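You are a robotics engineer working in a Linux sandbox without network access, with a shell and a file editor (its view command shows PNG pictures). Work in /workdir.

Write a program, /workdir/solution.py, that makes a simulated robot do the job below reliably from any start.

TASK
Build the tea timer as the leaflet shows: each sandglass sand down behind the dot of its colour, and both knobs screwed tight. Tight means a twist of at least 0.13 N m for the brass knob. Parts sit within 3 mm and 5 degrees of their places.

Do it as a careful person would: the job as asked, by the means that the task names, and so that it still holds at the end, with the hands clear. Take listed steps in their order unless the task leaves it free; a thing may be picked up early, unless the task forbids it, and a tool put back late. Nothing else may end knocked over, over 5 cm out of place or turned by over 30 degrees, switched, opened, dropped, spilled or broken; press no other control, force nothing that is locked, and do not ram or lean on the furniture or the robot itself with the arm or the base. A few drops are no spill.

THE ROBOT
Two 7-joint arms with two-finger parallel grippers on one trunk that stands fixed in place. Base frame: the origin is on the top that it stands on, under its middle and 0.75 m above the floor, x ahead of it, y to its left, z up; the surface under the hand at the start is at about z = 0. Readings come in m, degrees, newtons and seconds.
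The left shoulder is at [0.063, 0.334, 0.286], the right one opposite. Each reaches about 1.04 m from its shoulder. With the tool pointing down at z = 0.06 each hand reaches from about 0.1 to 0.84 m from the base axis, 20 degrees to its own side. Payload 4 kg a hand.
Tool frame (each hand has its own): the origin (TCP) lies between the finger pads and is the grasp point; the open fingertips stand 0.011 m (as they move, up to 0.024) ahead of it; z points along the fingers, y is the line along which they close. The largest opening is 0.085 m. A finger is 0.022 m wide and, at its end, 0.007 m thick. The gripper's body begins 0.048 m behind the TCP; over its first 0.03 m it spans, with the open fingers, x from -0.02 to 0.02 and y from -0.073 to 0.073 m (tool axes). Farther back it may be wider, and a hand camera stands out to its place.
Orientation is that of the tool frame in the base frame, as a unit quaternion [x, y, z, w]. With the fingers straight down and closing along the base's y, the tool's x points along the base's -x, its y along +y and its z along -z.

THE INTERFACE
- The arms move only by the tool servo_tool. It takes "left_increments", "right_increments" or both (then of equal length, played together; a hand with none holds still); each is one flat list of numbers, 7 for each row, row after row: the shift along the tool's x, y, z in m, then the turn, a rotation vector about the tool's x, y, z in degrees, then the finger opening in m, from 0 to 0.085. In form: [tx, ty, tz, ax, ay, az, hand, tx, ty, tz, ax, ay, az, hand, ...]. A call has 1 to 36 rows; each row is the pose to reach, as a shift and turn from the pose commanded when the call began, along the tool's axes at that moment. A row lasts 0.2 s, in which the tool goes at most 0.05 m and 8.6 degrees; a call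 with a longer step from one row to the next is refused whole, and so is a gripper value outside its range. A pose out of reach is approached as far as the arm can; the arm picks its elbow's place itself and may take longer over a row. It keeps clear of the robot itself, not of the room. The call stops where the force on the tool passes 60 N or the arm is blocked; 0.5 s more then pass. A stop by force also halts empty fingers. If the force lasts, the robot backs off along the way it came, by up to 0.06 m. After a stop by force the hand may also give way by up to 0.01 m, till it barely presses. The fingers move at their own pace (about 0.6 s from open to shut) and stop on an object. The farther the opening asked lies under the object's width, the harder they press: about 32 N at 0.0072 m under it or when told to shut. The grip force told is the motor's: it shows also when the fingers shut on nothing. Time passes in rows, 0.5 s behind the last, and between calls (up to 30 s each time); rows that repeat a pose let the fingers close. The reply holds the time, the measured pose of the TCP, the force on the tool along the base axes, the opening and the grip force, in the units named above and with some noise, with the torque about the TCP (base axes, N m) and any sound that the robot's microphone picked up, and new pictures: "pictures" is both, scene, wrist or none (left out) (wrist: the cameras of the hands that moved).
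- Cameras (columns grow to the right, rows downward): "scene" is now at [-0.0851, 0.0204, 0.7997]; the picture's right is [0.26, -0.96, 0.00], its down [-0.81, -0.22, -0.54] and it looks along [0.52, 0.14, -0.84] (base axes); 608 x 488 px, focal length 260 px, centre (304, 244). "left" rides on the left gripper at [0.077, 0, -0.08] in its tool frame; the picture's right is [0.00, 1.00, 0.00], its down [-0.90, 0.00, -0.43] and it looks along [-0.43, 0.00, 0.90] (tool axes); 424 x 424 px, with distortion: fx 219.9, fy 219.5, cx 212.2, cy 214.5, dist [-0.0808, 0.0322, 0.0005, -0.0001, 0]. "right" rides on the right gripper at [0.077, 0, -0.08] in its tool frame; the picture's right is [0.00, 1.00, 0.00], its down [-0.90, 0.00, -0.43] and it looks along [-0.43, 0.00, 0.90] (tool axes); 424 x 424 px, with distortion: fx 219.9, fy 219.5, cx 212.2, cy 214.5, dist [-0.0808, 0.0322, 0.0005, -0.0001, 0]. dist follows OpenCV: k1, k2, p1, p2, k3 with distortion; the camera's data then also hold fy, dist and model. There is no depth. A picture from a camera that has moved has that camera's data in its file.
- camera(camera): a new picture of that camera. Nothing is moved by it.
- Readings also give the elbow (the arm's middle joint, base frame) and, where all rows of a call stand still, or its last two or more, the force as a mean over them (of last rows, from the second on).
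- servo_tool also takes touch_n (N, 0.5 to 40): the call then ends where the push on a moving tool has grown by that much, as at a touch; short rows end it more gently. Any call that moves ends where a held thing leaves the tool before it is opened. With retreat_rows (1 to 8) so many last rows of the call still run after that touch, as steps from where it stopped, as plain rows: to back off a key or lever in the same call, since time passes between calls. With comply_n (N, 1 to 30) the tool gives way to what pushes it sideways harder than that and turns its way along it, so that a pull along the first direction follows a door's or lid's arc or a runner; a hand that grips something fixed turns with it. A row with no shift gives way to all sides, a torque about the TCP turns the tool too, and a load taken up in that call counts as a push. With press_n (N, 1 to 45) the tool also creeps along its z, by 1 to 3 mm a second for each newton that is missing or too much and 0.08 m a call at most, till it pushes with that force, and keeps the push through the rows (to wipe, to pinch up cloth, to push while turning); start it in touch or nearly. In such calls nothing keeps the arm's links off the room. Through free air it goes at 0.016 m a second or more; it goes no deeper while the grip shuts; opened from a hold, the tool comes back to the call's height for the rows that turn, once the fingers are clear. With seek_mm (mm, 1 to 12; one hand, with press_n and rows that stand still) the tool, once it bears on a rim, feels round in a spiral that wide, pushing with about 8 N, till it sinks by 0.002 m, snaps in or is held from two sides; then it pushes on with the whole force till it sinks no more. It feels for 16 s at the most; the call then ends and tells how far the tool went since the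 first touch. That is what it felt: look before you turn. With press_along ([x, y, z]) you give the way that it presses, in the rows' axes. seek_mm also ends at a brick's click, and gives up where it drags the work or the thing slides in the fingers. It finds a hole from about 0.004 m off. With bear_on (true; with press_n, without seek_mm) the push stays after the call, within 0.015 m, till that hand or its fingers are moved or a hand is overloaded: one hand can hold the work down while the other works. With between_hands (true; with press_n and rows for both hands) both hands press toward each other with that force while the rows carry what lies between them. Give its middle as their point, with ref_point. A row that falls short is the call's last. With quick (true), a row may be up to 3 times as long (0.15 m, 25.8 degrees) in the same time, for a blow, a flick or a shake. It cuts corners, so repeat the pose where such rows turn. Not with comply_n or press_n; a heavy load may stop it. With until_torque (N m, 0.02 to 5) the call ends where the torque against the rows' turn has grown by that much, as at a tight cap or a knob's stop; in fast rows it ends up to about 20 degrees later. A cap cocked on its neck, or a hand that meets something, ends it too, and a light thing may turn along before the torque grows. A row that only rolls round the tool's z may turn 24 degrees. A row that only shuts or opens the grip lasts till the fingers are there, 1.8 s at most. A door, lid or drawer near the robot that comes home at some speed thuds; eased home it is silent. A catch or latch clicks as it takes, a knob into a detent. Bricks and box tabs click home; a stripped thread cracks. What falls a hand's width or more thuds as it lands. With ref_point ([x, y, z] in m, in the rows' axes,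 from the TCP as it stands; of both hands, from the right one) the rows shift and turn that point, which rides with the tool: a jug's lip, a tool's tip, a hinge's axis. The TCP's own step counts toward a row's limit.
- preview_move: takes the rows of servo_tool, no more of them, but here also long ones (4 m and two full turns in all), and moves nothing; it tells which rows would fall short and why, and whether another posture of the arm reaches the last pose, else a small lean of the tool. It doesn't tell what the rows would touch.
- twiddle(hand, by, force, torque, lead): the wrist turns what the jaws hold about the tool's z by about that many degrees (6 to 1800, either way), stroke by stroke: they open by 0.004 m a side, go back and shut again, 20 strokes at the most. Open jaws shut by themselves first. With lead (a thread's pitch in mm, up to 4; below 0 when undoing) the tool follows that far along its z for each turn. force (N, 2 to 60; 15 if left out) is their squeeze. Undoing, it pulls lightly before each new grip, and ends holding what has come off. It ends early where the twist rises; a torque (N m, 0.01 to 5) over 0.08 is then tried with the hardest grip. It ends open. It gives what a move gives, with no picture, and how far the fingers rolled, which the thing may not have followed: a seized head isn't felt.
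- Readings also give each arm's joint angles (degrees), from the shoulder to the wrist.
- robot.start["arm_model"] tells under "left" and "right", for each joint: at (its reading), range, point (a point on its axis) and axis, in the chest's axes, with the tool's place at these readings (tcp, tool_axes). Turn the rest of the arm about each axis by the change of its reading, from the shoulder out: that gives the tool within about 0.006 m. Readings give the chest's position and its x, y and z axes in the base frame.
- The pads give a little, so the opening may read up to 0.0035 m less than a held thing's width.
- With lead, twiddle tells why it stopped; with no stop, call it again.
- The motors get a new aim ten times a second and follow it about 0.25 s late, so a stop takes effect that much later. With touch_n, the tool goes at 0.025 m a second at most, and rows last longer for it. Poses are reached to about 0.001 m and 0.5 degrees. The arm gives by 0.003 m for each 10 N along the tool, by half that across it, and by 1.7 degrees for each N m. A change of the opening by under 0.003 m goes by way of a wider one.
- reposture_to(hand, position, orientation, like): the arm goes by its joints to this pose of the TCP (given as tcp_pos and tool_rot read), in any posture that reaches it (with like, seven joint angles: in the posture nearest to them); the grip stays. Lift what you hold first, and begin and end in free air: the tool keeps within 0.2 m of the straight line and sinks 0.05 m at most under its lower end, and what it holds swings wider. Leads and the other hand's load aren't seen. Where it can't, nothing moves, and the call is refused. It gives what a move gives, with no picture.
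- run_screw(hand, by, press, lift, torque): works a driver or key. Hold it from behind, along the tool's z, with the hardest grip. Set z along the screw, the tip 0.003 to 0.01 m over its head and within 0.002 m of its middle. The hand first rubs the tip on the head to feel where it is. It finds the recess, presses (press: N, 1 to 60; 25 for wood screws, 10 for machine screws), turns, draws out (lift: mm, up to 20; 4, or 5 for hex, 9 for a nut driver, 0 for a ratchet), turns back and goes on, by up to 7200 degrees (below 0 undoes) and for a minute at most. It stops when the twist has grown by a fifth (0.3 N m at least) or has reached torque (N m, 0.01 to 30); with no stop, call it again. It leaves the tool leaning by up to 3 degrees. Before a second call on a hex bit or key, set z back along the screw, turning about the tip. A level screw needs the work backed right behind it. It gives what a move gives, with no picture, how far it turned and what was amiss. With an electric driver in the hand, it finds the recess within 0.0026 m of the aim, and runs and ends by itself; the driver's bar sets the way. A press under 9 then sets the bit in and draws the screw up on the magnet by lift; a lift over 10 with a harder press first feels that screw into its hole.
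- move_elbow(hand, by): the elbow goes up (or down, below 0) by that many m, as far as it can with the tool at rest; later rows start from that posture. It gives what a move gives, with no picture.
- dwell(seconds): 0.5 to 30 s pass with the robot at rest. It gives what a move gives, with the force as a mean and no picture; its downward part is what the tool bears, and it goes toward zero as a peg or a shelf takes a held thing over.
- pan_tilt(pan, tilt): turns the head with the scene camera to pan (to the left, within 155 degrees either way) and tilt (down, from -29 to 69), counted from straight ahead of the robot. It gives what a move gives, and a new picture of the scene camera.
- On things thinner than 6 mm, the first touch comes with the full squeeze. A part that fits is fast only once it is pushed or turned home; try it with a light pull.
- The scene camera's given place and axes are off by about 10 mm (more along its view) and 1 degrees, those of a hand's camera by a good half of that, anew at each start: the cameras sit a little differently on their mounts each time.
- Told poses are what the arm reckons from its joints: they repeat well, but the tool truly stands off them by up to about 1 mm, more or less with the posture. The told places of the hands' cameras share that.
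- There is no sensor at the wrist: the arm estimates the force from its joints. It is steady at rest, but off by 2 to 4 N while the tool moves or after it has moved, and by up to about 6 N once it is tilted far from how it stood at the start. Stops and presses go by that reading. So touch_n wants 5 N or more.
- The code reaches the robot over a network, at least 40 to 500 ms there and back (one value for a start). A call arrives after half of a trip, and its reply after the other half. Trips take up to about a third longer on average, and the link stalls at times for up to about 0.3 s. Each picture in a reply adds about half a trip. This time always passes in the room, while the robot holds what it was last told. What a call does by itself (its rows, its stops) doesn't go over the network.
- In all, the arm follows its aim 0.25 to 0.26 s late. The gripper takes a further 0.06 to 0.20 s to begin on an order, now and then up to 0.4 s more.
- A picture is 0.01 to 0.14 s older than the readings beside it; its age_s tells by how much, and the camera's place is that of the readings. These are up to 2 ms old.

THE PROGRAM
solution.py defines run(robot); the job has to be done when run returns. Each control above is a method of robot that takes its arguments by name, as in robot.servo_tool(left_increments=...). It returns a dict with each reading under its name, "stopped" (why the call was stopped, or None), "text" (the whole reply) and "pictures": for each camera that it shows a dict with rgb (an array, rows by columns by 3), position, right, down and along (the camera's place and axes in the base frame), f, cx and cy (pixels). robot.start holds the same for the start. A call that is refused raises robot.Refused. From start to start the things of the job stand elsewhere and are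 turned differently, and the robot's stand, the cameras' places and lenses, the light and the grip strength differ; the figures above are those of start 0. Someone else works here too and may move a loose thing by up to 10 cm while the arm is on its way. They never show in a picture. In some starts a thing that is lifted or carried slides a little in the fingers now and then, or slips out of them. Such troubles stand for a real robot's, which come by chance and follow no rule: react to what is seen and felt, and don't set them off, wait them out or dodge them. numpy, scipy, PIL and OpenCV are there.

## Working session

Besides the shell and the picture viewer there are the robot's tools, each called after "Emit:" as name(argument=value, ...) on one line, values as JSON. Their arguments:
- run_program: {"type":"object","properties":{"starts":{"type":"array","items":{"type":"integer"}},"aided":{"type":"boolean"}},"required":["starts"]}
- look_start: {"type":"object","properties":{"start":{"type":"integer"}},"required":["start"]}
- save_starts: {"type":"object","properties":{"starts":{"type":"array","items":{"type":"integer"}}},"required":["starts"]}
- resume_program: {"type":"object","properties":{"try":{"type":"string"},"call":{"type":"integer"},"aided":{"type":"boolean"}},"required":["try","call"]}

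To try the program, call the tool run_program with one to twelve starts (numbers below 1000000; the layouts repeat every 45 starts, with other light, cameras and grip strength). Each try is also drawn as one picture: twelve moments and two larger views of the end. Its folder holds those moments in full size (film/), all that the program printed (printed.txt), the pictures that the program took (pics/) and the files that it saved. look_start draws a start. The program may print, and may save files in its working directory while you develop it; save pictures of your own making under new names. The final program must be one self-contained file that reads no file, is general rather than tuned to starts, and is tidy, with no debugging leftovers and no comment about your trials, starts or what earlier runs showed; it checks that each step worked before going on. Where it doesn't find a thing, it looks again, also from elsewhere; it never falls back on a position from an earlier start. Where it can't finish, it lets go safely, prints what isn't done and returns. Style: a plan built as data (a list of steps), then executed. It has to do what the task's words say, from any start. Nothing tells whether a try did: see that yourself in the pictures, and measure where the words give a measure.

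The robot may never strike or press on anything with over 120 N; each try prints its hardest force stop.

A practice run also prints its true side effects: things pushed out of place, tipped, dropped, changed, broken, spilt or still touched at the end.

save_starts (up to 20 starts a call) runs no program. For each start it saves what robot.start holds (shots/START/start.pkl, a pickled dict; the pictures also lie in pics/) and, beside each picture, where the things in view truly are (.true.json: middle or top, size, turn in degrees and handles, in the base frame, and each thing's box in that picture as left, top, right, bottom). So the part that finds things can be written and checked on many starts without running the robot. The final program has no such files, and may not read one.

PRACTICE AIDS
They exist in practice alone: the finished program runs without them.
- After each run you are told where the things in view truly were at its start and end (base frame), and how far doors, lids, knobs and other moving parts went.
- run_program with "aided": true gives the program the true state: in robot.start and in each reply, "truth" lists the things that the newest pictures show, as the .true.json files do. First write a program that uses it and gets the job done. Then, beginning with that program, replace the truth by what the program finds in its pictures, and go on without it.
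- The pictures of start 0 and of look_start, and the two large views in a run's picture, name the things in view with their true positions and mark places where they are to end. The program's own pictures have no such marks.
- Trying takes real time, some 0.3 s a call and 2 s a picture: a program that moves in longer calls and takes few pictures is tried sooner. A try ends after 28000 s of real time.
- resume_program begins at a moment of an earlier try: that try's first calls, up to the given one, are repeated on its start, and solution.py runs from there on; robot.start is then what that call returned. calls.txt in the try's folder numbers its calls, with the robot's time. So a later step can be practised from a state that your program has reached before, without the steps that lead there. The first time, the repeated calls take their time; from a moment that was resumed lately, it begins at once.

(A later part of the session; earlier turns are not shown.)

```bash
cd /workdir && ls && ls runs | tail -30 && wc -l src/*.py
```

```text
build.py
dev
mont.py
pics
runs
shots
solution.py
src
src_013
src_014
src_015
start0
tab.py
v
012_start2
013_start11
013_start17
013_start2
013_start29
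013_start4
014_start109
014_start157
014_start17
014_start201
014_start256
014_start307
014_start331
014_start385
014_start406
014_start458
014_start535
014_start74
015_start453
015_start467
015_start470
015_start474
015_start476
015_start481
015_start483
015_start487
015_start489
015_start490
015_start491
015_start494
   40 src/00_head.py
  106 src/10_geometry.py
  140 src/20_arm.py
  196 src/30_view.py
  136 src/40_parts.py
  123 src/45_find.py
  223 src/50_rig.py
  211 src/60_bench.py
  429 src/70_job.py
   38 src/80_plan.py
 1642 total
```

```bash
cd /workdir && cat src/70_job.py src/80_plan.py
```

```text
# ---------------------------------------------------------------- the job

HOVER = 0.06          # the hand comes and goes along its own axis, from this far back
NEAR = 0.04           # and it goes the last of that way by touch
LIFT = 0.07
OVERHEAD = 0.155      # parts are carried in with their lower end this high
PEEK = 0.06           # the plate comes in this far beside the row, which it would hide from the hand's camera
UNDER_PLATE = 0.08    # the height at which a camera at the side looks past the plate and the fingers that hold it
SQUEEZE = 0.009       # the opening asked for lies this much under a part's width
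TIGHT = 0.2           # N m
PITCH = 0.001
DETOUR = 6.0          # the cost of a pass from hand to hand
MEETING_POINTS = ((0.3, 0, 0.27), (0.38, 0, 0.34))

# A part in the fingers: the hand, its kind and its pose in the tool frame.
Held = namedtuple("Held", "hand kind pose")
# A way to pick a part up, the opening of the fingers as they come, and whether that grasp suits the seat.
Pick = namedtuple("Pick", "cost hand way opening direct")
NO_PICK = Pick(np.inf, None, OUT_OF_REACH, None, False)


def cheapest(*options):
    return min(options, key=lambda option: option.cost)


def spun(kind, poses):
    """The poses turned about the part's axis in every way that lets the fingers close level."""
    poses = np.array(poses)
    level = poses if kind is PLATE else along(poses[:, :3, 3], poses[:, :3, 2])
    every = (level[:, None] @ turn(Z, kind.spins)).reshape(-1, 4, 4)
    return every[(np.abs(every[:, 2, 2]) > 0.98) | (np.abs(every[:, 2, 1]) < 0.1)]


def between_pads(pose):
    """The pose in the tool frame that a part takes as the pads shut on it."""
    return shift(pose[:3, 3] * (1, 0, 1)) @ turn(Y, np.degrees(np.arctan2(pose[0, 2], pose[2, 2])))


def covering(kind, pose):
    """Balls round a held part, in the tool frame."""
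    points = points_mm(range(-75, 76, 15), (-9, 9), [0]) if kind is PLATE else kind.solid.half * np.linspace(-0.8, 0.8, 7)[:, None]
    return np.c_[carry(pose, points), np.full(len(points), 0.015)]


class Job:
    def __init__(self, robot, plan):
        self.bench = Bench(robot, [step.seat.kind for step in plan if step.action is Job.build])
        self.rig = self.bench.rig
        self.held = None
        self.origin = None       # where the held part was picked up
        self.last_place = None   # where a part was last left or lost
        self.correction = None   # of the watching camera's place, for as long as it stays there

    def survey(self, _):
        self.bench.survey()
        self.last_place = self.bench.foot[:3, 3]

    # ---- picking

    def way_down(self, hand, kind, in_hand, goals, approach):
        """The best way to set a part down at one of the goals, from a place that lies `approach` off it, and to leave it."""
        tools = spun(kind, goals) @ np.linalg.inv(in_hand)
        return self.rig.easiest(hand, tools, [shift(approach) @ tools, backed(tools, HOVER)],
                                hand_balls(kind.width + 0.007), self.rig.obstacles(hand, alone=True))

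    def way_to_seat(self, hand, in_hand, seat):
        goal = self.bench.seat_pose(seat)
        approach = (OVERHEAD - lowest(seat.kind, goal)) * Z + PEEK * (seat.kind is PLATE) * self.bench.foot[:3, 0]
        return self.way_down(hand, seat.kind, in_hand, [goal], approach)

    def way_up(self, hand, part, grasp):
        """The best way to pick a part up with this grasp, from above."""
        tools, best = spun(part.kind, [part.pose]) @ grasp.pose, NO_PICK
        tools, solids = tools[angle(tools[:, :3, 2], -Z) < 48], self.rig.obstacles(hand, alone=True)
        for extra, opening in ((0, part.kind.width + 0.018), (1.5, part.kind.width + 0.008)):
            if len(tools) and extra < best.cost - 1:
                way = self.rig.easiest(hand, tools, [backed(tools, HOVER), raised(tools, LIFT)], hand_balls(opening), solids)
                best = cheapest(best, Pick(way.cost + extra + grasp.cost, hand, way, opening, False))
        return best

    def choose(self, part, seat):
        """The best pick: one that takes the part straight to its seat, or else any that gets it off the table."""
        best = NO_PICK
        with self.bench.without(part):
            for grasp, hand in itertools.product(part.kind.grasps, HANDS):
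                pick = self.way_up(hand, part, grasp) if grasp.cost + 1 < best.cost else NO_PICK
                if pick.cost < best.cost:
                    down = self.way_to_seat(hand, np.linalg.inv(grasp.pose), seat)
                    best = cheapest(best, pick._replace(cost=pick.cost + down.cost, direct=True))
            for grasp, hand in itertools.product(part.kind.holds, HANDS):
                if grasp.cost + DETOUR < best.cost:
                    pick = self.way_up(hand, part, grasp)
                    best = cheapest(best, pick._replace(cost=pick.cost + DETOUR))
        if not best.hand:
            raise NoWay(f"no hand can take the {part.kind.name} as it lies")
        return best

    def close_on(self, hand, kind, tool, leeway):
        """Moves the open fingers in by touch and shuts them. They may stop short by the leeway."""
        rig, opening = self.rig, self.rig.opening[hand]
        rig.slide(hand, backed(tool, NEAR))
        if rig.slide(hand, tool, 0.003, touch_n=7):
            rig.slide(hand, backed(rig.pose(hand), 0.002))
        if length(rig.pose(hand)[:3, 3] - tool[:3, 3]) > leeway or abs(rig.grip(hand, kind.width - SQUEEZE) - kind.width) > 0.005:
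            rig.grip(hand, opening)
            rig.slide(hand, backed(rig.pose(hand), HOVER), 0.008)
            raise Trouble(f"the fingers did not get round the {kind.name}")

    def pick(self, part, views, pick):
        rig, bench, hand, kind = self.rig, self.bench, pick.hand, part.kind
        rig.park(other(hand))
        rig.grip(hand, pick.opening)
        rig.travel(hand, pick.way.ends[0])
        rig.slide(hand, backed(pick.way.pose, NEAR), 0.005)
        self.last_place = part.pose[:3, 3]
        with bench.without(part):
            view, solids = bench.snap(hand), bench.solids()
        if fit(kind.pieces, part.pose, [view], (2, 2, 1, 0.3, 0.3, 1), solids, spans=(3, 2)).support < 0.2:
            raise Trouble(f"the {kind.name} is no longer where it was seen")
        again = fit(kind.pieces, part.pose, views + [view], (2, 2, 2, 0.01, 0.01, 0.01), solids, spans=(3, 2, 2))
        self.close_on(hand, kind, shift(again.pose[:3, 3] - part.pose[:3, 3]) @ pick.way.pose, 0.009)
        bench.forget(part)
        bench.unused.remove(kind)
        self.hold(hand, kind, between_pads(np.linalg.inv(rig.pose(hand)) @ again.pose))
        self.origin = again.pose
        rig.slide(hand, raised(rig.pose(hand), 0.02), 0.004)
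        rig.slide(hand, raised(rig.pose(hand), LIFT - 0.02))
        self.check_grip()

    def hold(self, hand, kind, pose):
        self.held = Held(hand, kind, pose)
        self.rig.load[hand] = covering(kind, pose)

    def held_pose(self):
        return self.rig.pose(self.held.hand) @ self.held.pose

    def height(self):
        return self.held_pose()[2, 3]

    def empty_hand(self):
        self.last_place = self.held_pose()[:3, 3]
        self.bench.unused.append(self.held.kind)
        self.rig.load[self.held.hand], self.held = NOTHING, None

    def let_go(self):
        """Opens the fingers just clear of the part and draws the hand back."""
        hand, kind, _ = self.held
        self.empty_hand()
        self.rig.grip(hand, kind.width + 0.007)
        self.rig.slide(hand, backed(self.rig.pose(hand), HOVER), 0.008)

    def check_grip(self):
        hand, kind, _ = self.held
        if self.rig.state[hand + "_opening"] < kind.width - 0.006:
            self.empty_hand()
            raise Trouble(f"the {kind.name} slipped out of the fingers")

    def measure(self, views):
        """Finds anew how the part sits between the pads, where it may have slid or swung."""
        hand, kind, pose = self.held
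        tool, timer = self.rig.pose(hand), self.bench.timer()

        def fitted(start, slid, swung):
            askew = 0.2 if kind is PLATE else 0.6 * swung
            found = fit(kind.pieces, start, views, (slid, 0.5, 1.5 * slid, askew, swung, askew), timer, tool).pose
            return Fit(found, np.mean([borne_out(kind.pieces, found, view, timer) for view in views]))

        found = fitted(tool @ pose, 1.8, 1 if kind is KNOB else 2)
        if found.support < FOUND:
            starts = [raised(tool, -sunk) @ turn(Y, swung) @ pose for sunk in (0, 0.007) for swung in range(-35, 36, 7)]
            wide = max((fitted(start, 3, 5) for start in starts), key=lambda found: found.support)
            found = wide if wide.support > max(found.support + 0.12, 0.4) else found
        if found.support > 0.2:
            self.hold(hand, kind, np.linalg.inv(tool) @ found.pose)

    def meeting(self, seat):
        """The ways of the giving and of the taking hand to a place in the air where the part can pass between them."""
        rig, (giver, kind, pose) = self.rig, self.held
        taker, room = other(giver), rig.stand + rig.scenery()
        grasp = min(kind.grasps, key=lambda grasp: grasp.cost + self.way_to_seat(taker, np.linalg.inv(grasp.pose), seat).cost)
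        places = np.array([shift(point) @ leaning for point in MEETING_POINTS for leaning in leanings((20, 45, 65, 90), 30)])
        parts = places[:, None] @ turn(Z, kind.spins)
        gives, takes = parts @ np.linalg.inv(pose), parts @ grasp.pose
        rough = sum(rig.arms[hand].postures(tools[:, ::2], room)[1].min((1, 2)) for hand, tools in ((giver, gives), (taker, takes)))
        best = (OUT_OF_REACH, OUT_OF_REACH)
        for i in np.argsort(rough)[:20]:
            give = rig.easiest(giver, gives[i], [backed(gives[i], HOVER)], rig.balls(giver), room)
            if give.cost < best[0].cost + best[1].cost:
                arm = [solid for joints in (give.joints, *give.ends) for solid in rig.arms[giver].solids(joints, kind.width)]
                take = rig.easiest(taker, takes[i], [backed(takes[i], HOVER)], hand_balls(kind.width + 0.012), room + arm)
                best = min(best, (give, take), key=lambda pair: pair[0].cost + pair[1].cost)
        if not np.isfinite(best[1].cost):
            raise NoWay(f"the hands cannot pass the {kind.name} between them")
        return best

    def hand_over(self, seat):
        """Passes the part to the other hand, which takes it the way its seat needs."""
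        rig, (giver, kind, pose) = self.rig, self.held
        taker, (give, take) = other(giver), self.meeting(seat)
        rig.park(taker)
        rig.travel(giver, give.joints)
        rig.grip(taker, kind.width + 0.012)
        rig.travel(taker, take.ends[0])
        self.check_grip()
        self.measure([self.bench.snap(taker)])
        self.close_on(taker, kind, self.held_pose() @ np.linalg.inv(give.pose @ pose) @ take.pose, 0.004)
        in_hand = np.linalg.inv(rig.pose(taker)) @ self.held_pose()
        self.let_go()
        self.bench.unused.remove(kind)
        self.hold(taker, kind, between_pads(in_hand))
        self.check_grip()

    def put_aside(self):
        """Sets a part that is still in the fingers down beside the foot, upright or lying, or else where it came from."""
        if not self.held:
            return
        rig, bench, (hand, kind, pose) = self.rig, self.bench, self.held
        rests = [np.eye(4)] + ([] if kind is PLATE else leanings([90], 45))
        spots = [bench.foot @ shift((x, y, 0)) for x in (-0.085, 0.085) for y in (0, 0.05, -0.05)]
        goals = np.array([spot @ raised(rest, -lowest(kind, rest)) @ turn(Z, 90) for spot in spots for rest in rests])
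        free = distance(carry(goals, kind.inside), rig.stand + bench.solids()[1:]).min(-1) > 0.025
        ways = (self.way_down(hand, kind, pose, raised(places, 0.006), LIFT * Z)
                for places in (goals[free], self.origin[None]) if len(places))
        way = next((way for way in ways if np.isfinite(way.cost)), None)
        if not way:
            raise NoWay(f"there is no place to put the {kind.name} down")
        rig.park(other(hand))
        rig.travel(hand, way.ends[0])
        self.check_grip()
        rig.slide(hand, raised(way.pose, 0.015))
        rig.slide(hand, raised(way.pose, -0.012), 0.0015, touch_n=6)
        self.check_grip()
        bench.loose.append(Sighting(kind, self.held_pose(), 0.0))
        self.let_go()

    def fetch(self, seat):
        """Gets a part into a hand that can bring it to its seat."""
        part, views = self.bench.locate(seat.kind, self.last_place)
        pick = self.choose(part, seat)
        self.pick(part, views, pick)
        if not pick.direct:
            self.hand_over(seat)

    # ---- placing

    def bring(self, seat):
        """Carries the held part over its seat, and has the other hand's camera watch from the side."""
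        rig, bench, (hand, kind, pose) = self.rig, self.bench, self.held
        rig.park(other(hand))
        way = self.way_to_seat(hand, pose, seat)
        if not np.isfinite(way.cost):
            raise NoWay(f"the {kind.name} cannot be brought to its seat as it is held")
        rig.travel(hand, way.ends[0])
        self.check_grip()
        watched = UNDER_PLATE if kind is PLATE else lowest(kind, shift(Z * seat.entry)) + 0.01
        target = bench.seat_pose(seat._replace(height=watched))[:3, 3]
        reserved = [solid for joints in (way.joints, way.ends[1]) for solid in rig.arms[hand].solids(joints, kind.width)]
        self.correction = None
        for reach in (0.21, 0.35):
            if rig.face(other(hand), target, reach, (45, 58, 70), lambda rays: 3 - 3 * np.abs(rays @ way.pose[:3, 1]), reserved):
                break

    def gauge(self, seat):
        """Measures the held part against the timer, as the holding arm reckons both. Gives the watching camera's view."""
        bench, (hand, kind, _) = self.bench, self.held
        watch, own = bench.snap(other(hand)), bench.snap(hand)
        correction, watch.sway = (np.eye(4), ADRIFT) if self.correction is None else (self.correction, ANCHORED)
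        watch.told, screens = correction @ watch.told, [placed(kind, self.held_pose())]
        if bench.shows_foot([watch, own], screens):
            if not bench.track_foot([watch, own], screens):
                raise FootMoved("the foot is no longer where it was seen")
            self.correction = bench.anchor(watch, bench.seat_pose(seat)[:3, 3], screens) @ correction
        own.sway, own.fringe = MM, 2.0
        self.measure([watch, own])
        return watch

    def aim(self, seat, height):
        """The tool's pose that holds the part straight over its seat, its middle at this height."""
        goal = self.bench.seat_pose(seat._replace(height=height))
        spin_now = np.degrees(rotation_vector(np.linalg.inv(goal) @ self.held_pose()))[2]
        if self.held.kind is PLATE:
            spin_now = 180 * np.round(spin_now / 180)
        return goal @ turn(Z, spin_now) @ np.linalg.inv(self.held.pose)

    def align(self, seat):
        """Brings the part over its entry, till a fresh look has next to nothing to correct."""
        for _ in range(4):
            self.rig.slide(self.held.hand, self.aim(seat, seat.entry + 0.007), 0.008)
            self.check_grip()
            before = self.aim(seat, seat.entry)
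            view = self.gauge(seat)
            if length(self.aim(seat, seat.entry)[:3, 3] - before[:3, 3]) < 0.0015:
                break
        return view

    def lower(self, seat):
        """Lowers the part till it touches, slowly where it enters and where it comes to sit."""
        for height, stride in ((seat.entry - 0.004, 0.001), (seat.height + 0.004, 0.003), (seat.height - 0.006, 0.001)):
            if height < self.height() and self.rig.slide(self.held.hand, self.aim(seat, height), stride, touch_n=6):
                break
        self.check_grip()

    def press(self, **options):
        """Presses the part down gently, and tells whether that made it sink."""
        hand, before = self.held.hand, self.height()
        self.rig.hold_still(hand, 6, press_n=8, press_along=(-self.rig.pose(hand)[2, :3]).tolist(), **options)
        self.rig.call("dwell", seconds=0.5)
        self.check_grip()
        return self.height() < before - 0.002

    def sink(self, seat, seek):
        """Works the part down for as long as it sinks. Where it sticks, it may feel round within `seek` mm."""
        for _ in range(5):
            self.lower(seat)
            if self.height() < seat.height + 0.002 or not (self.press() or seek and self.press(seek_mm=seek)):
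                return

    def lift_off(self):
        hand, kind, _ = self.held
        self.rig.slide(hand, raised(self.rig.pose(hand), OVERHEAD - lowest(kind, self.held_pose())), 0.005)

    def insert(self, seat):
        hand, kind, _ = self.held
        self.bring(seat)
        self.gauge(seat)
        self.rig.slide(hand, self.aim(seat, self.height()), 0.005)
        for seek in (0, 2, 3, 4):
            if self.height() > seat.entry - 0.004:
                view = self.align(seat)
                if kind.sign(kind, self.held_pose(), view, []) < -0.5:
                    self.hold(hand, kind, self.held.pose @ turn(X, 180))
                    break
            self.sink(seat, seek)
            self.gauge(seat)
            if self.height() < seat.height + 0.0022:
                return
        self.lift_off()
        raise Trouble(f"the {kind.name} does not go in as it is held")

    def seated(self, seat, views):
        """Whether the views show the part of a seat in its place, and where they show it."""
        bench, screens = self.bench, [placed(seat.kind, self.bench.seat_pose(seat))]
        if bench.shows_foot(views, screens):
            bench.track_foot(views, screens)
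        goal = bench.seat_pose(seat)
        solids = [solid for solid in bench.timer() if length(solid.pose[:3, 3] - goal[:3, 3]) > 0.012]
        lean = 0.5 if seat.kind in (KNOB, PLATE) else 3
        pose, support = fit(seat.kind.pieces, goal, views, (2, 2, 2, lean, lean, 1), solids)
        off = pose[:3, 3] - goal[:3, 3]
        return support > 0.35 and length(off[:2]) < 0.003 and abs(off[2]) < 0.003 and angle(pose[:3, 2], Z) < 5, pose

    def verify(self, seat):
        """Looks whether the part sits, and once more from other sides before it says no."""
        bench = self.bench
        good, pose = self.seated(seat, [bench.snap(hand) for hand in HANDS])
        if not good:
            bench.loose.append(Sighting(seat.kind, pose, 0.0))
            views = bench.inspect(bench.seat_pose(seat)[:3, 3], 0.2)
            with bench.without(bench.loose[-1]):
                if not self.seated(seat, views)[0]:
                    raise Trouble(f"the {seat.kind.name} does not sit in its place")
            bench.loose.pop()
        bench.unused.remove(seat.kind)
        bench.built[seat[:2]] = seat

    def build(self, seat):
        self.put_aside()
        self.fetch(seat)
        try:
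            self.insert(seat)
        except FootMoved:
            self.lift_off()
            self.bench.find_foot(other(self.held.hand))
            self.insert(seat)
        self.let_go()
        self.verify(seat)

    # ---- screwing

    def tighten(self, seat):
        rig, bench = self.rig, self.bench
        grasp, opening = raised(cheapest(*KNOB.grasps).pose, 0.0015), KNOB.width + 0.012
        tools = spun(KNOB, [bench.seat_pose(seat)]) @ grasp
        ways = {hand: rig.easiest(hand, tools, [backed(tools, HOVER), tools @ turn(Z, 170)], hand_balls(opening),
                                  rig.obstacles(hand, alone=True)) for hand in HANDS}
        hand = min(HANDS, key=lambda name: ways[name].cost)
        if not np.isfinite(ways[hand].cost):
            raise NoWay("no hand can turn the knob")
        on_foot = np.linalg.inv(bench.foot) @ ways[hand].pose
        rig.park(other(hand))
        rig.grip(hand, opening)
        for _ in range(4):
            rig.travel(hand, ways[hand].ends[0])
            if not bench.track_foot([bench.snap(hand)]):
                bench.find_foot(hand)
                raise FootMoved("the foot is no longer where it was seen")
            tool = bench.foot @ on_foot
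            rig.slide(hand, backed(tool, NEAR))
            rig.slide(hand, tool, 0.003, touch_n=7)
            stopped = rig.call("twiddle", hand=hand, by=1260, force=15, torque=TIGHT, lead=PITCH / MM)
            rig.opening[hand] = rig.state[hand + "_opening"]
            rig.slide(hand, backed(rig.pose(hand), HOVER))
            if stopped:
                break
        if "torque asked for" not in str(stopped):
            raise Trouble(f"the knob does not come tight: {stopped}")
        if not self.seated(seat, bench.inspect(bench.seat_pose(seat)[:3, 3], 0.2))[0]:
            raise Trouble("the knob is not down on the plate")
        bench.built[seat[:2]] = seat

    # ---- leaving off

    def recover(self):
        """After trouble: notes where a part has slipped out, if one has, and draws the arms back."""
        with contextlib.suppress(Trouble):
            self.rig.call("dwell", seconds=1)
            if self.held:
                self.check_grip()
        for hand in HANDS:
            with contextlib.suppress(Trouble):
                if not len(self.rig.load[hand]):
                    self.rig.park(hand)

    def finish(self, _):
        self.put_aside()
        for hand in HANDS:
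            self.rig.park(hand)


# ---------------------------------------------------------------- the plan

# Steps of one stage may come in any order; a stage begins only when the one before it is done.
Step = namedtuple("Step", "stage what action seat")
RODS = ("left rod", "right rod")
TRIES = 5

PLAN = [
    Step(1, "find the foot and the parts", Job.survey, None),
    *[Step(2, f"stand the {colour} sandglass behind its dot", Job.build, Seat(GLASSES[colour], colour, 0.072, 0.0665))
      for colour in GLASS_COLOURS],
    *[Step(3, f"slip a pillar over the {rod}", Job.build, Seat(PILLAR, rod, 0.1735, 0.0665)) for rod in RODS],
    Step(4, "lay the top plate on", Job.build, Seat(PLATE, "middle", 0.1365, 0.1145)),
    *[Step(5, f"set a knob on the {rod}", Job.build, Seat(KNOB, rod, 0.1405, 0.135)) for rod in RODS],
    *[Step(6, f"screw the knob on the {rod} tight", Job.tighten, Seat(KNOB, rod, 0.135, 0.129)) for rod in RODS],
    Step(7, "take the hands away", Job.finish, None),
]


def run(robot):
    job = Job(robot, PLAN)
    queue = [(step, 1) for step in PLAN]
    while queue:
        step, attempt = queue.pop(0)
        try:
            step.action(job, step.seat)
        except Trouble as trouble:
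            print(f"Try {attempt} to {step.what}: {trouble}.")
            job.recover()
            queue.insert(sum(later.stage == step.stage for later, _ in queue), (step, attempt + 1))
            if attempt == TRIES or isinstance(trouble, Missing):
                break
    if queue:
        with contextlib.suppress(Trouble):
            job.finish(None)
        print("Not done: " + "; ".join(step.what for step, _ in queue) + ".")
    else:
        print("The tea timer is built.")
```

```bash
cd /workdir && ls runs/015_start467 && cat runs/015_start467/printed.txt | tail -20 && wc runs/015_start467/log.txt && cat dev/x_log.py
```

```text
calls.txt
film
film.png
log.txt
pics
printed.txt
snaps.pkl
solution.py
tape.pkl
The tea timer is built.
460 calls 127 pics 1307 s sim 1947 s real 75 s cpu
  94 1695 9123 runs/015_start467/log.txt
import pickle,time,traceback,functools
np.set_printoptions(precision=1,suppress=True,linewidth=250)
_run=run
_TN={'pillar':'turned pillar','top plate':'walnut top plate'}
class _Abort(BaseException): pass
class _Rec:
    def __init__(s,r,save=True):
        s.r=r; s.Refused=r.Refused; s.start=r.start; s.n=0; s.truth={}; s.t=0; s.pics=0; s.raises=0; s.seen={}; s.handled=set(); s.lastheld=0
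        s.f=open('tape.pkl','wb') if save else None; s.g=open('snaps.pkl','wb') if save else None; s.log=open('log.txt','w'); s.dump(('start',{},dict(r.start)))
    def dump(s,x):
        if s.f: pickle.dump(x,s.f); s.f.flush()
    def say(s,*a): print(f'[{s.n} t{s.t:.0f}]',*a,file=s.log,flush=True)
    def __getattr__(s,name):
        def call(**a):
            s.n+=1
            if s.t>_LIMIT[0] or s.raises>_LIMIT[1]: raise _Abort()
            try: rep=getattr(s.r,name)(**a)
            except s.Refused as e: s.dump((name,a,str(e))); s.say('REFUSED',name,e); raise
            s.dump((name,a,dict(rep))); s.t=rep.get('time_s',s.t)
            if name=='camera':
                s.pics+=1; new={}
                for t in rep.get('truth') or []: new.setdefault(t['name'],[]).append(t)
                held=s.job.held and _TN.get(s.job.held.kind.name,s.job.held.kind.name)
                for k,v in new.items():
                    for t in v:
                        old=s.seen.setdefault(k,[]); d=min([length(np.array(t['centre'])-u) for u in old],default=0); old.append(np.array(t['centre']))
                        if d>0.008 and k!=held and k not in s.handled and (k not in('turned pillar','brass knob','stoneware cup') or s.pics>25): s.say('MOVED',k,round(d*1000),t['centre'],t.get('tilt'))
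                s.handled={held} if held else s.handled if s.job.bench.foot is not None and s.n-s.lastheld<8 else set()
                if held: s.lastheld=s.n
                for k,v in new.items(): s.truth[k]=(v+[t for t in s.truth.get(k,[]) if all(length(np.array(t['centre'])-u['centre'])>0.02 for u in v)])[:2 if k in('turned pillar','brass knob') else 1]
            if rep.get('stopped') and 'changed by as much' not in rep['stopped']: s.say('STOP',name,rep['stopped'][:150])
            for l in rep.get('text','').split('\n'):
                if any(k in l.lower() for k in('sound','thud','heard','click','crack','sank','felt','short')) and 'changed by as much' not in l: s.say('TXT',l[:170])
            return rep
        return call
    def err(s,kind,pose):
        ts=s.truth.get(_TN.get(kind.name,kind.name))
        if not ts: return ''
        t=min(ts,key=lambda t:length(pose[:3,3]-t['centre']))
        return f"err{(pose[:3,3]-t['centre'])*1000} tilt {angle(pose[:3,2],Z):.0f}/{t['tilt']}"
    def snapshot(s,name,a):
        if not s.g: return
        j=s.job; b=j.bench; r=j.rig; seat=lambda x:(x.kind.name,*x[1:])
        d=dict(n=s.n,name=name,seat=seat(a[0]) if a and isinstance(a[0],Seat) else None,mounts=b.mounts,room=[tuple(x) for x in b.room],unseen=[tuple(x) for x in b.unseen],foot=b.foot,colours=b.colours,unused=[k.name for k in b.unused],
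               loose=[seat(x) for x in b.loose],built=[seat(x) for x in b.built.values()],held=j.held and (j.held.hand,j.held.kind.name,j.held.pose),last=j.last_place,origin=j.origin,correction=j.correction,opening=r.opening)
        pickle.dump(d,s.g); s.g.flush()
_LIMIT=[2300,7]
def _hook(cls,name,after,snap=False):
    raw=getattr(cls,name)
    def f(self,*a,**k):
        if snap: R.snapshot(name,a)
        try: r=raw(self,*a,**k)
        except Trouble as e:
            if not getattr(e,'said',0): R.say('RAISE',name,e); e.said=1
            if name in('build','tighten','survey'): R.raises+=1
            raise
        after(self,r,*a,**k); return r
    setattr(cls,name,f)
def _install():
    global fit,borne_out
    rawfit=fit; rawb=borne_out; R.bs=[]
    def fit(*a,**k):
        r=rawfit(*a,**k); R.last=r; return r
    def borne_out(*a):
        r=rawb(*a); R.bs.append(r); return r
    def bs():
        r='/'.join(f'{b:.2f}' for b in R.bs[:2])+(f' wide {np.reshape(R.bs[2:],(-1,2)).mean(1).max():.2f}' if R.bs[2:] and len(R.bs)%2==0 else ''); R.bs.clear(); return r
    _hook(Job,'__init__',lambda s,*a:setattr(R,'job',s))
    _hook(Bench,'calibrate',lambda s,r,h:R.say('calib',h,s.mounts[h][:3]*1000,np.degrees(s.mounts[h][3:]),s.foot[:3,3]*1000,round(R.last.support,2)))
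    _hook(Bench,'review',lambda s,r,v,*a:R.say('review',len(v),' | '.join(f'{x.kind.name} {x.merit:.2f} {R.err(x.kind,x.pose)}' for x in r)),True)
    _hook(Bench,'track_foot',lambda s,r,*a:setattr(R,'foot',f"foot {s.foot[:2,3]*1000} {np.degrees(rotation_vector(s.foot))[2]:.1f} s{R.last.support:.2f}") or r or R.say('  LOST',R.foot),True)
    _hook(Job,'choose',lambda s,r,p,*a:p.merit and R.say('choose',p.kind.name,p.pose[:3,3]*1000,r.hand,round(r.cost,1),*(() if r.hand is None else ('lean',round(angle(r.way.pose[:3,2],-p.pose[:3,2])),'open',round(r.opening*1000)))))
    _hook(Job,'pick',lambda s,r,*a:R.say('picked',s.held.hand,'open',s.rig.state[s.held.hand+'_opening'],'grip',s.rig.state[s.held.hand+'_grip_force'],'in hand',s.held.pose[:3,3]*1000,np.degrees(s.held.pose[:3,2])),True)
    _hook(Job,'gauge',lambda s,r,seat:R.say('  gauge',R.foot,'part',bs(),s.held.pose[:3,3]*1000,np.degrees(s.held.pose[0,2]).round(1),'off',(s.held_pose()[:3,3]-s.bench.seat_pose(seat)[:3,3])*1000,R.err(seat.kind,s.held_pose())),True)
    st=lambda s:('F',np.array(s.rig.state[s.held.hand+'_ft_force']),'at',s.held_pose()[:3,3]*1000)
    _hook(Job,'lower',lambda s,r,seat:R.say('  lower',bool(s.rig.state['stopped']),round((s.height()-seat.height)*1000,1),*st(s)))
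    _hook(Job,'press',lambda s,r,**k:R.say('  PRESS',k,*st(s)))
    _hook(Job,'seated',lambda s,r,seat,v:R.say('seated',r[0],round(R.last.support,2),(r[1][:3,3]-s.bench.seat_pose(seat)[:3,3])*1000,R.err(seat.kind,r[1]),R.foot),True)
    _hook(Job,'hand_over',lambda s,r,*a:R.say('handed over',s.held.hand,bs(),'open',s.rig.state[s.held.hand+'_opening'],s.held.pose[:3,3]*1000,np.degrees(s.held.pose[:3,2])),True)
    _hook(Job,'let_go',lambda s,r,*a:R.say('  let go',s.last_place*1000))
    _hook(Rig,'face',lambda s,r,h,*a:r or R.say('no view',h))
    _hook(Rig,'call',lambda s,r,c,**a:c=='twiddle' and R.say('twiddle',s.state['fingers rolled'],r,s.pose(a['hand'])[:3,3]*1000,R.foot))
    raws=Rig.slide
    def slide(s,h,goal,*a,**k):
        r=raws(s,h,goal,*a,**k); e=(s.pose(h)[:3,3]-goal[:3,3])*1000
        if not r and length(e)>2: R.say('  slide off',e,s.joints(h))
        return r
    Rig.slide=slide
    for n in('insert','fetch','tighten','verify','bring','survey','build','put_aside','measure'): _hook(Job,n,lambda *a:None,True)
    _hook(Rig,'route',lambda *a:None)
    PLAN[:]=[s._replace(action=getattr(Job,s.action.__name__)) for s in PLAN]
def run(robot,save=True):
    global R
    R=_Rec(robot,save); _install(); t0=time.time(); c0=time.process_time()
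    try: _run(R)
    except _Abort: print('WATCHDOG')
    except Exception: traceback.print_exc(file=R.log); R.log.flush(); print('CRASH',traceback.format_exc()[-300:])
    print(R.n,'calls',R.pics,'pics',round(R.t),'s sim',round(time.time()-t0),'s real',round(time.process_time()-c0),'s cpu')
```

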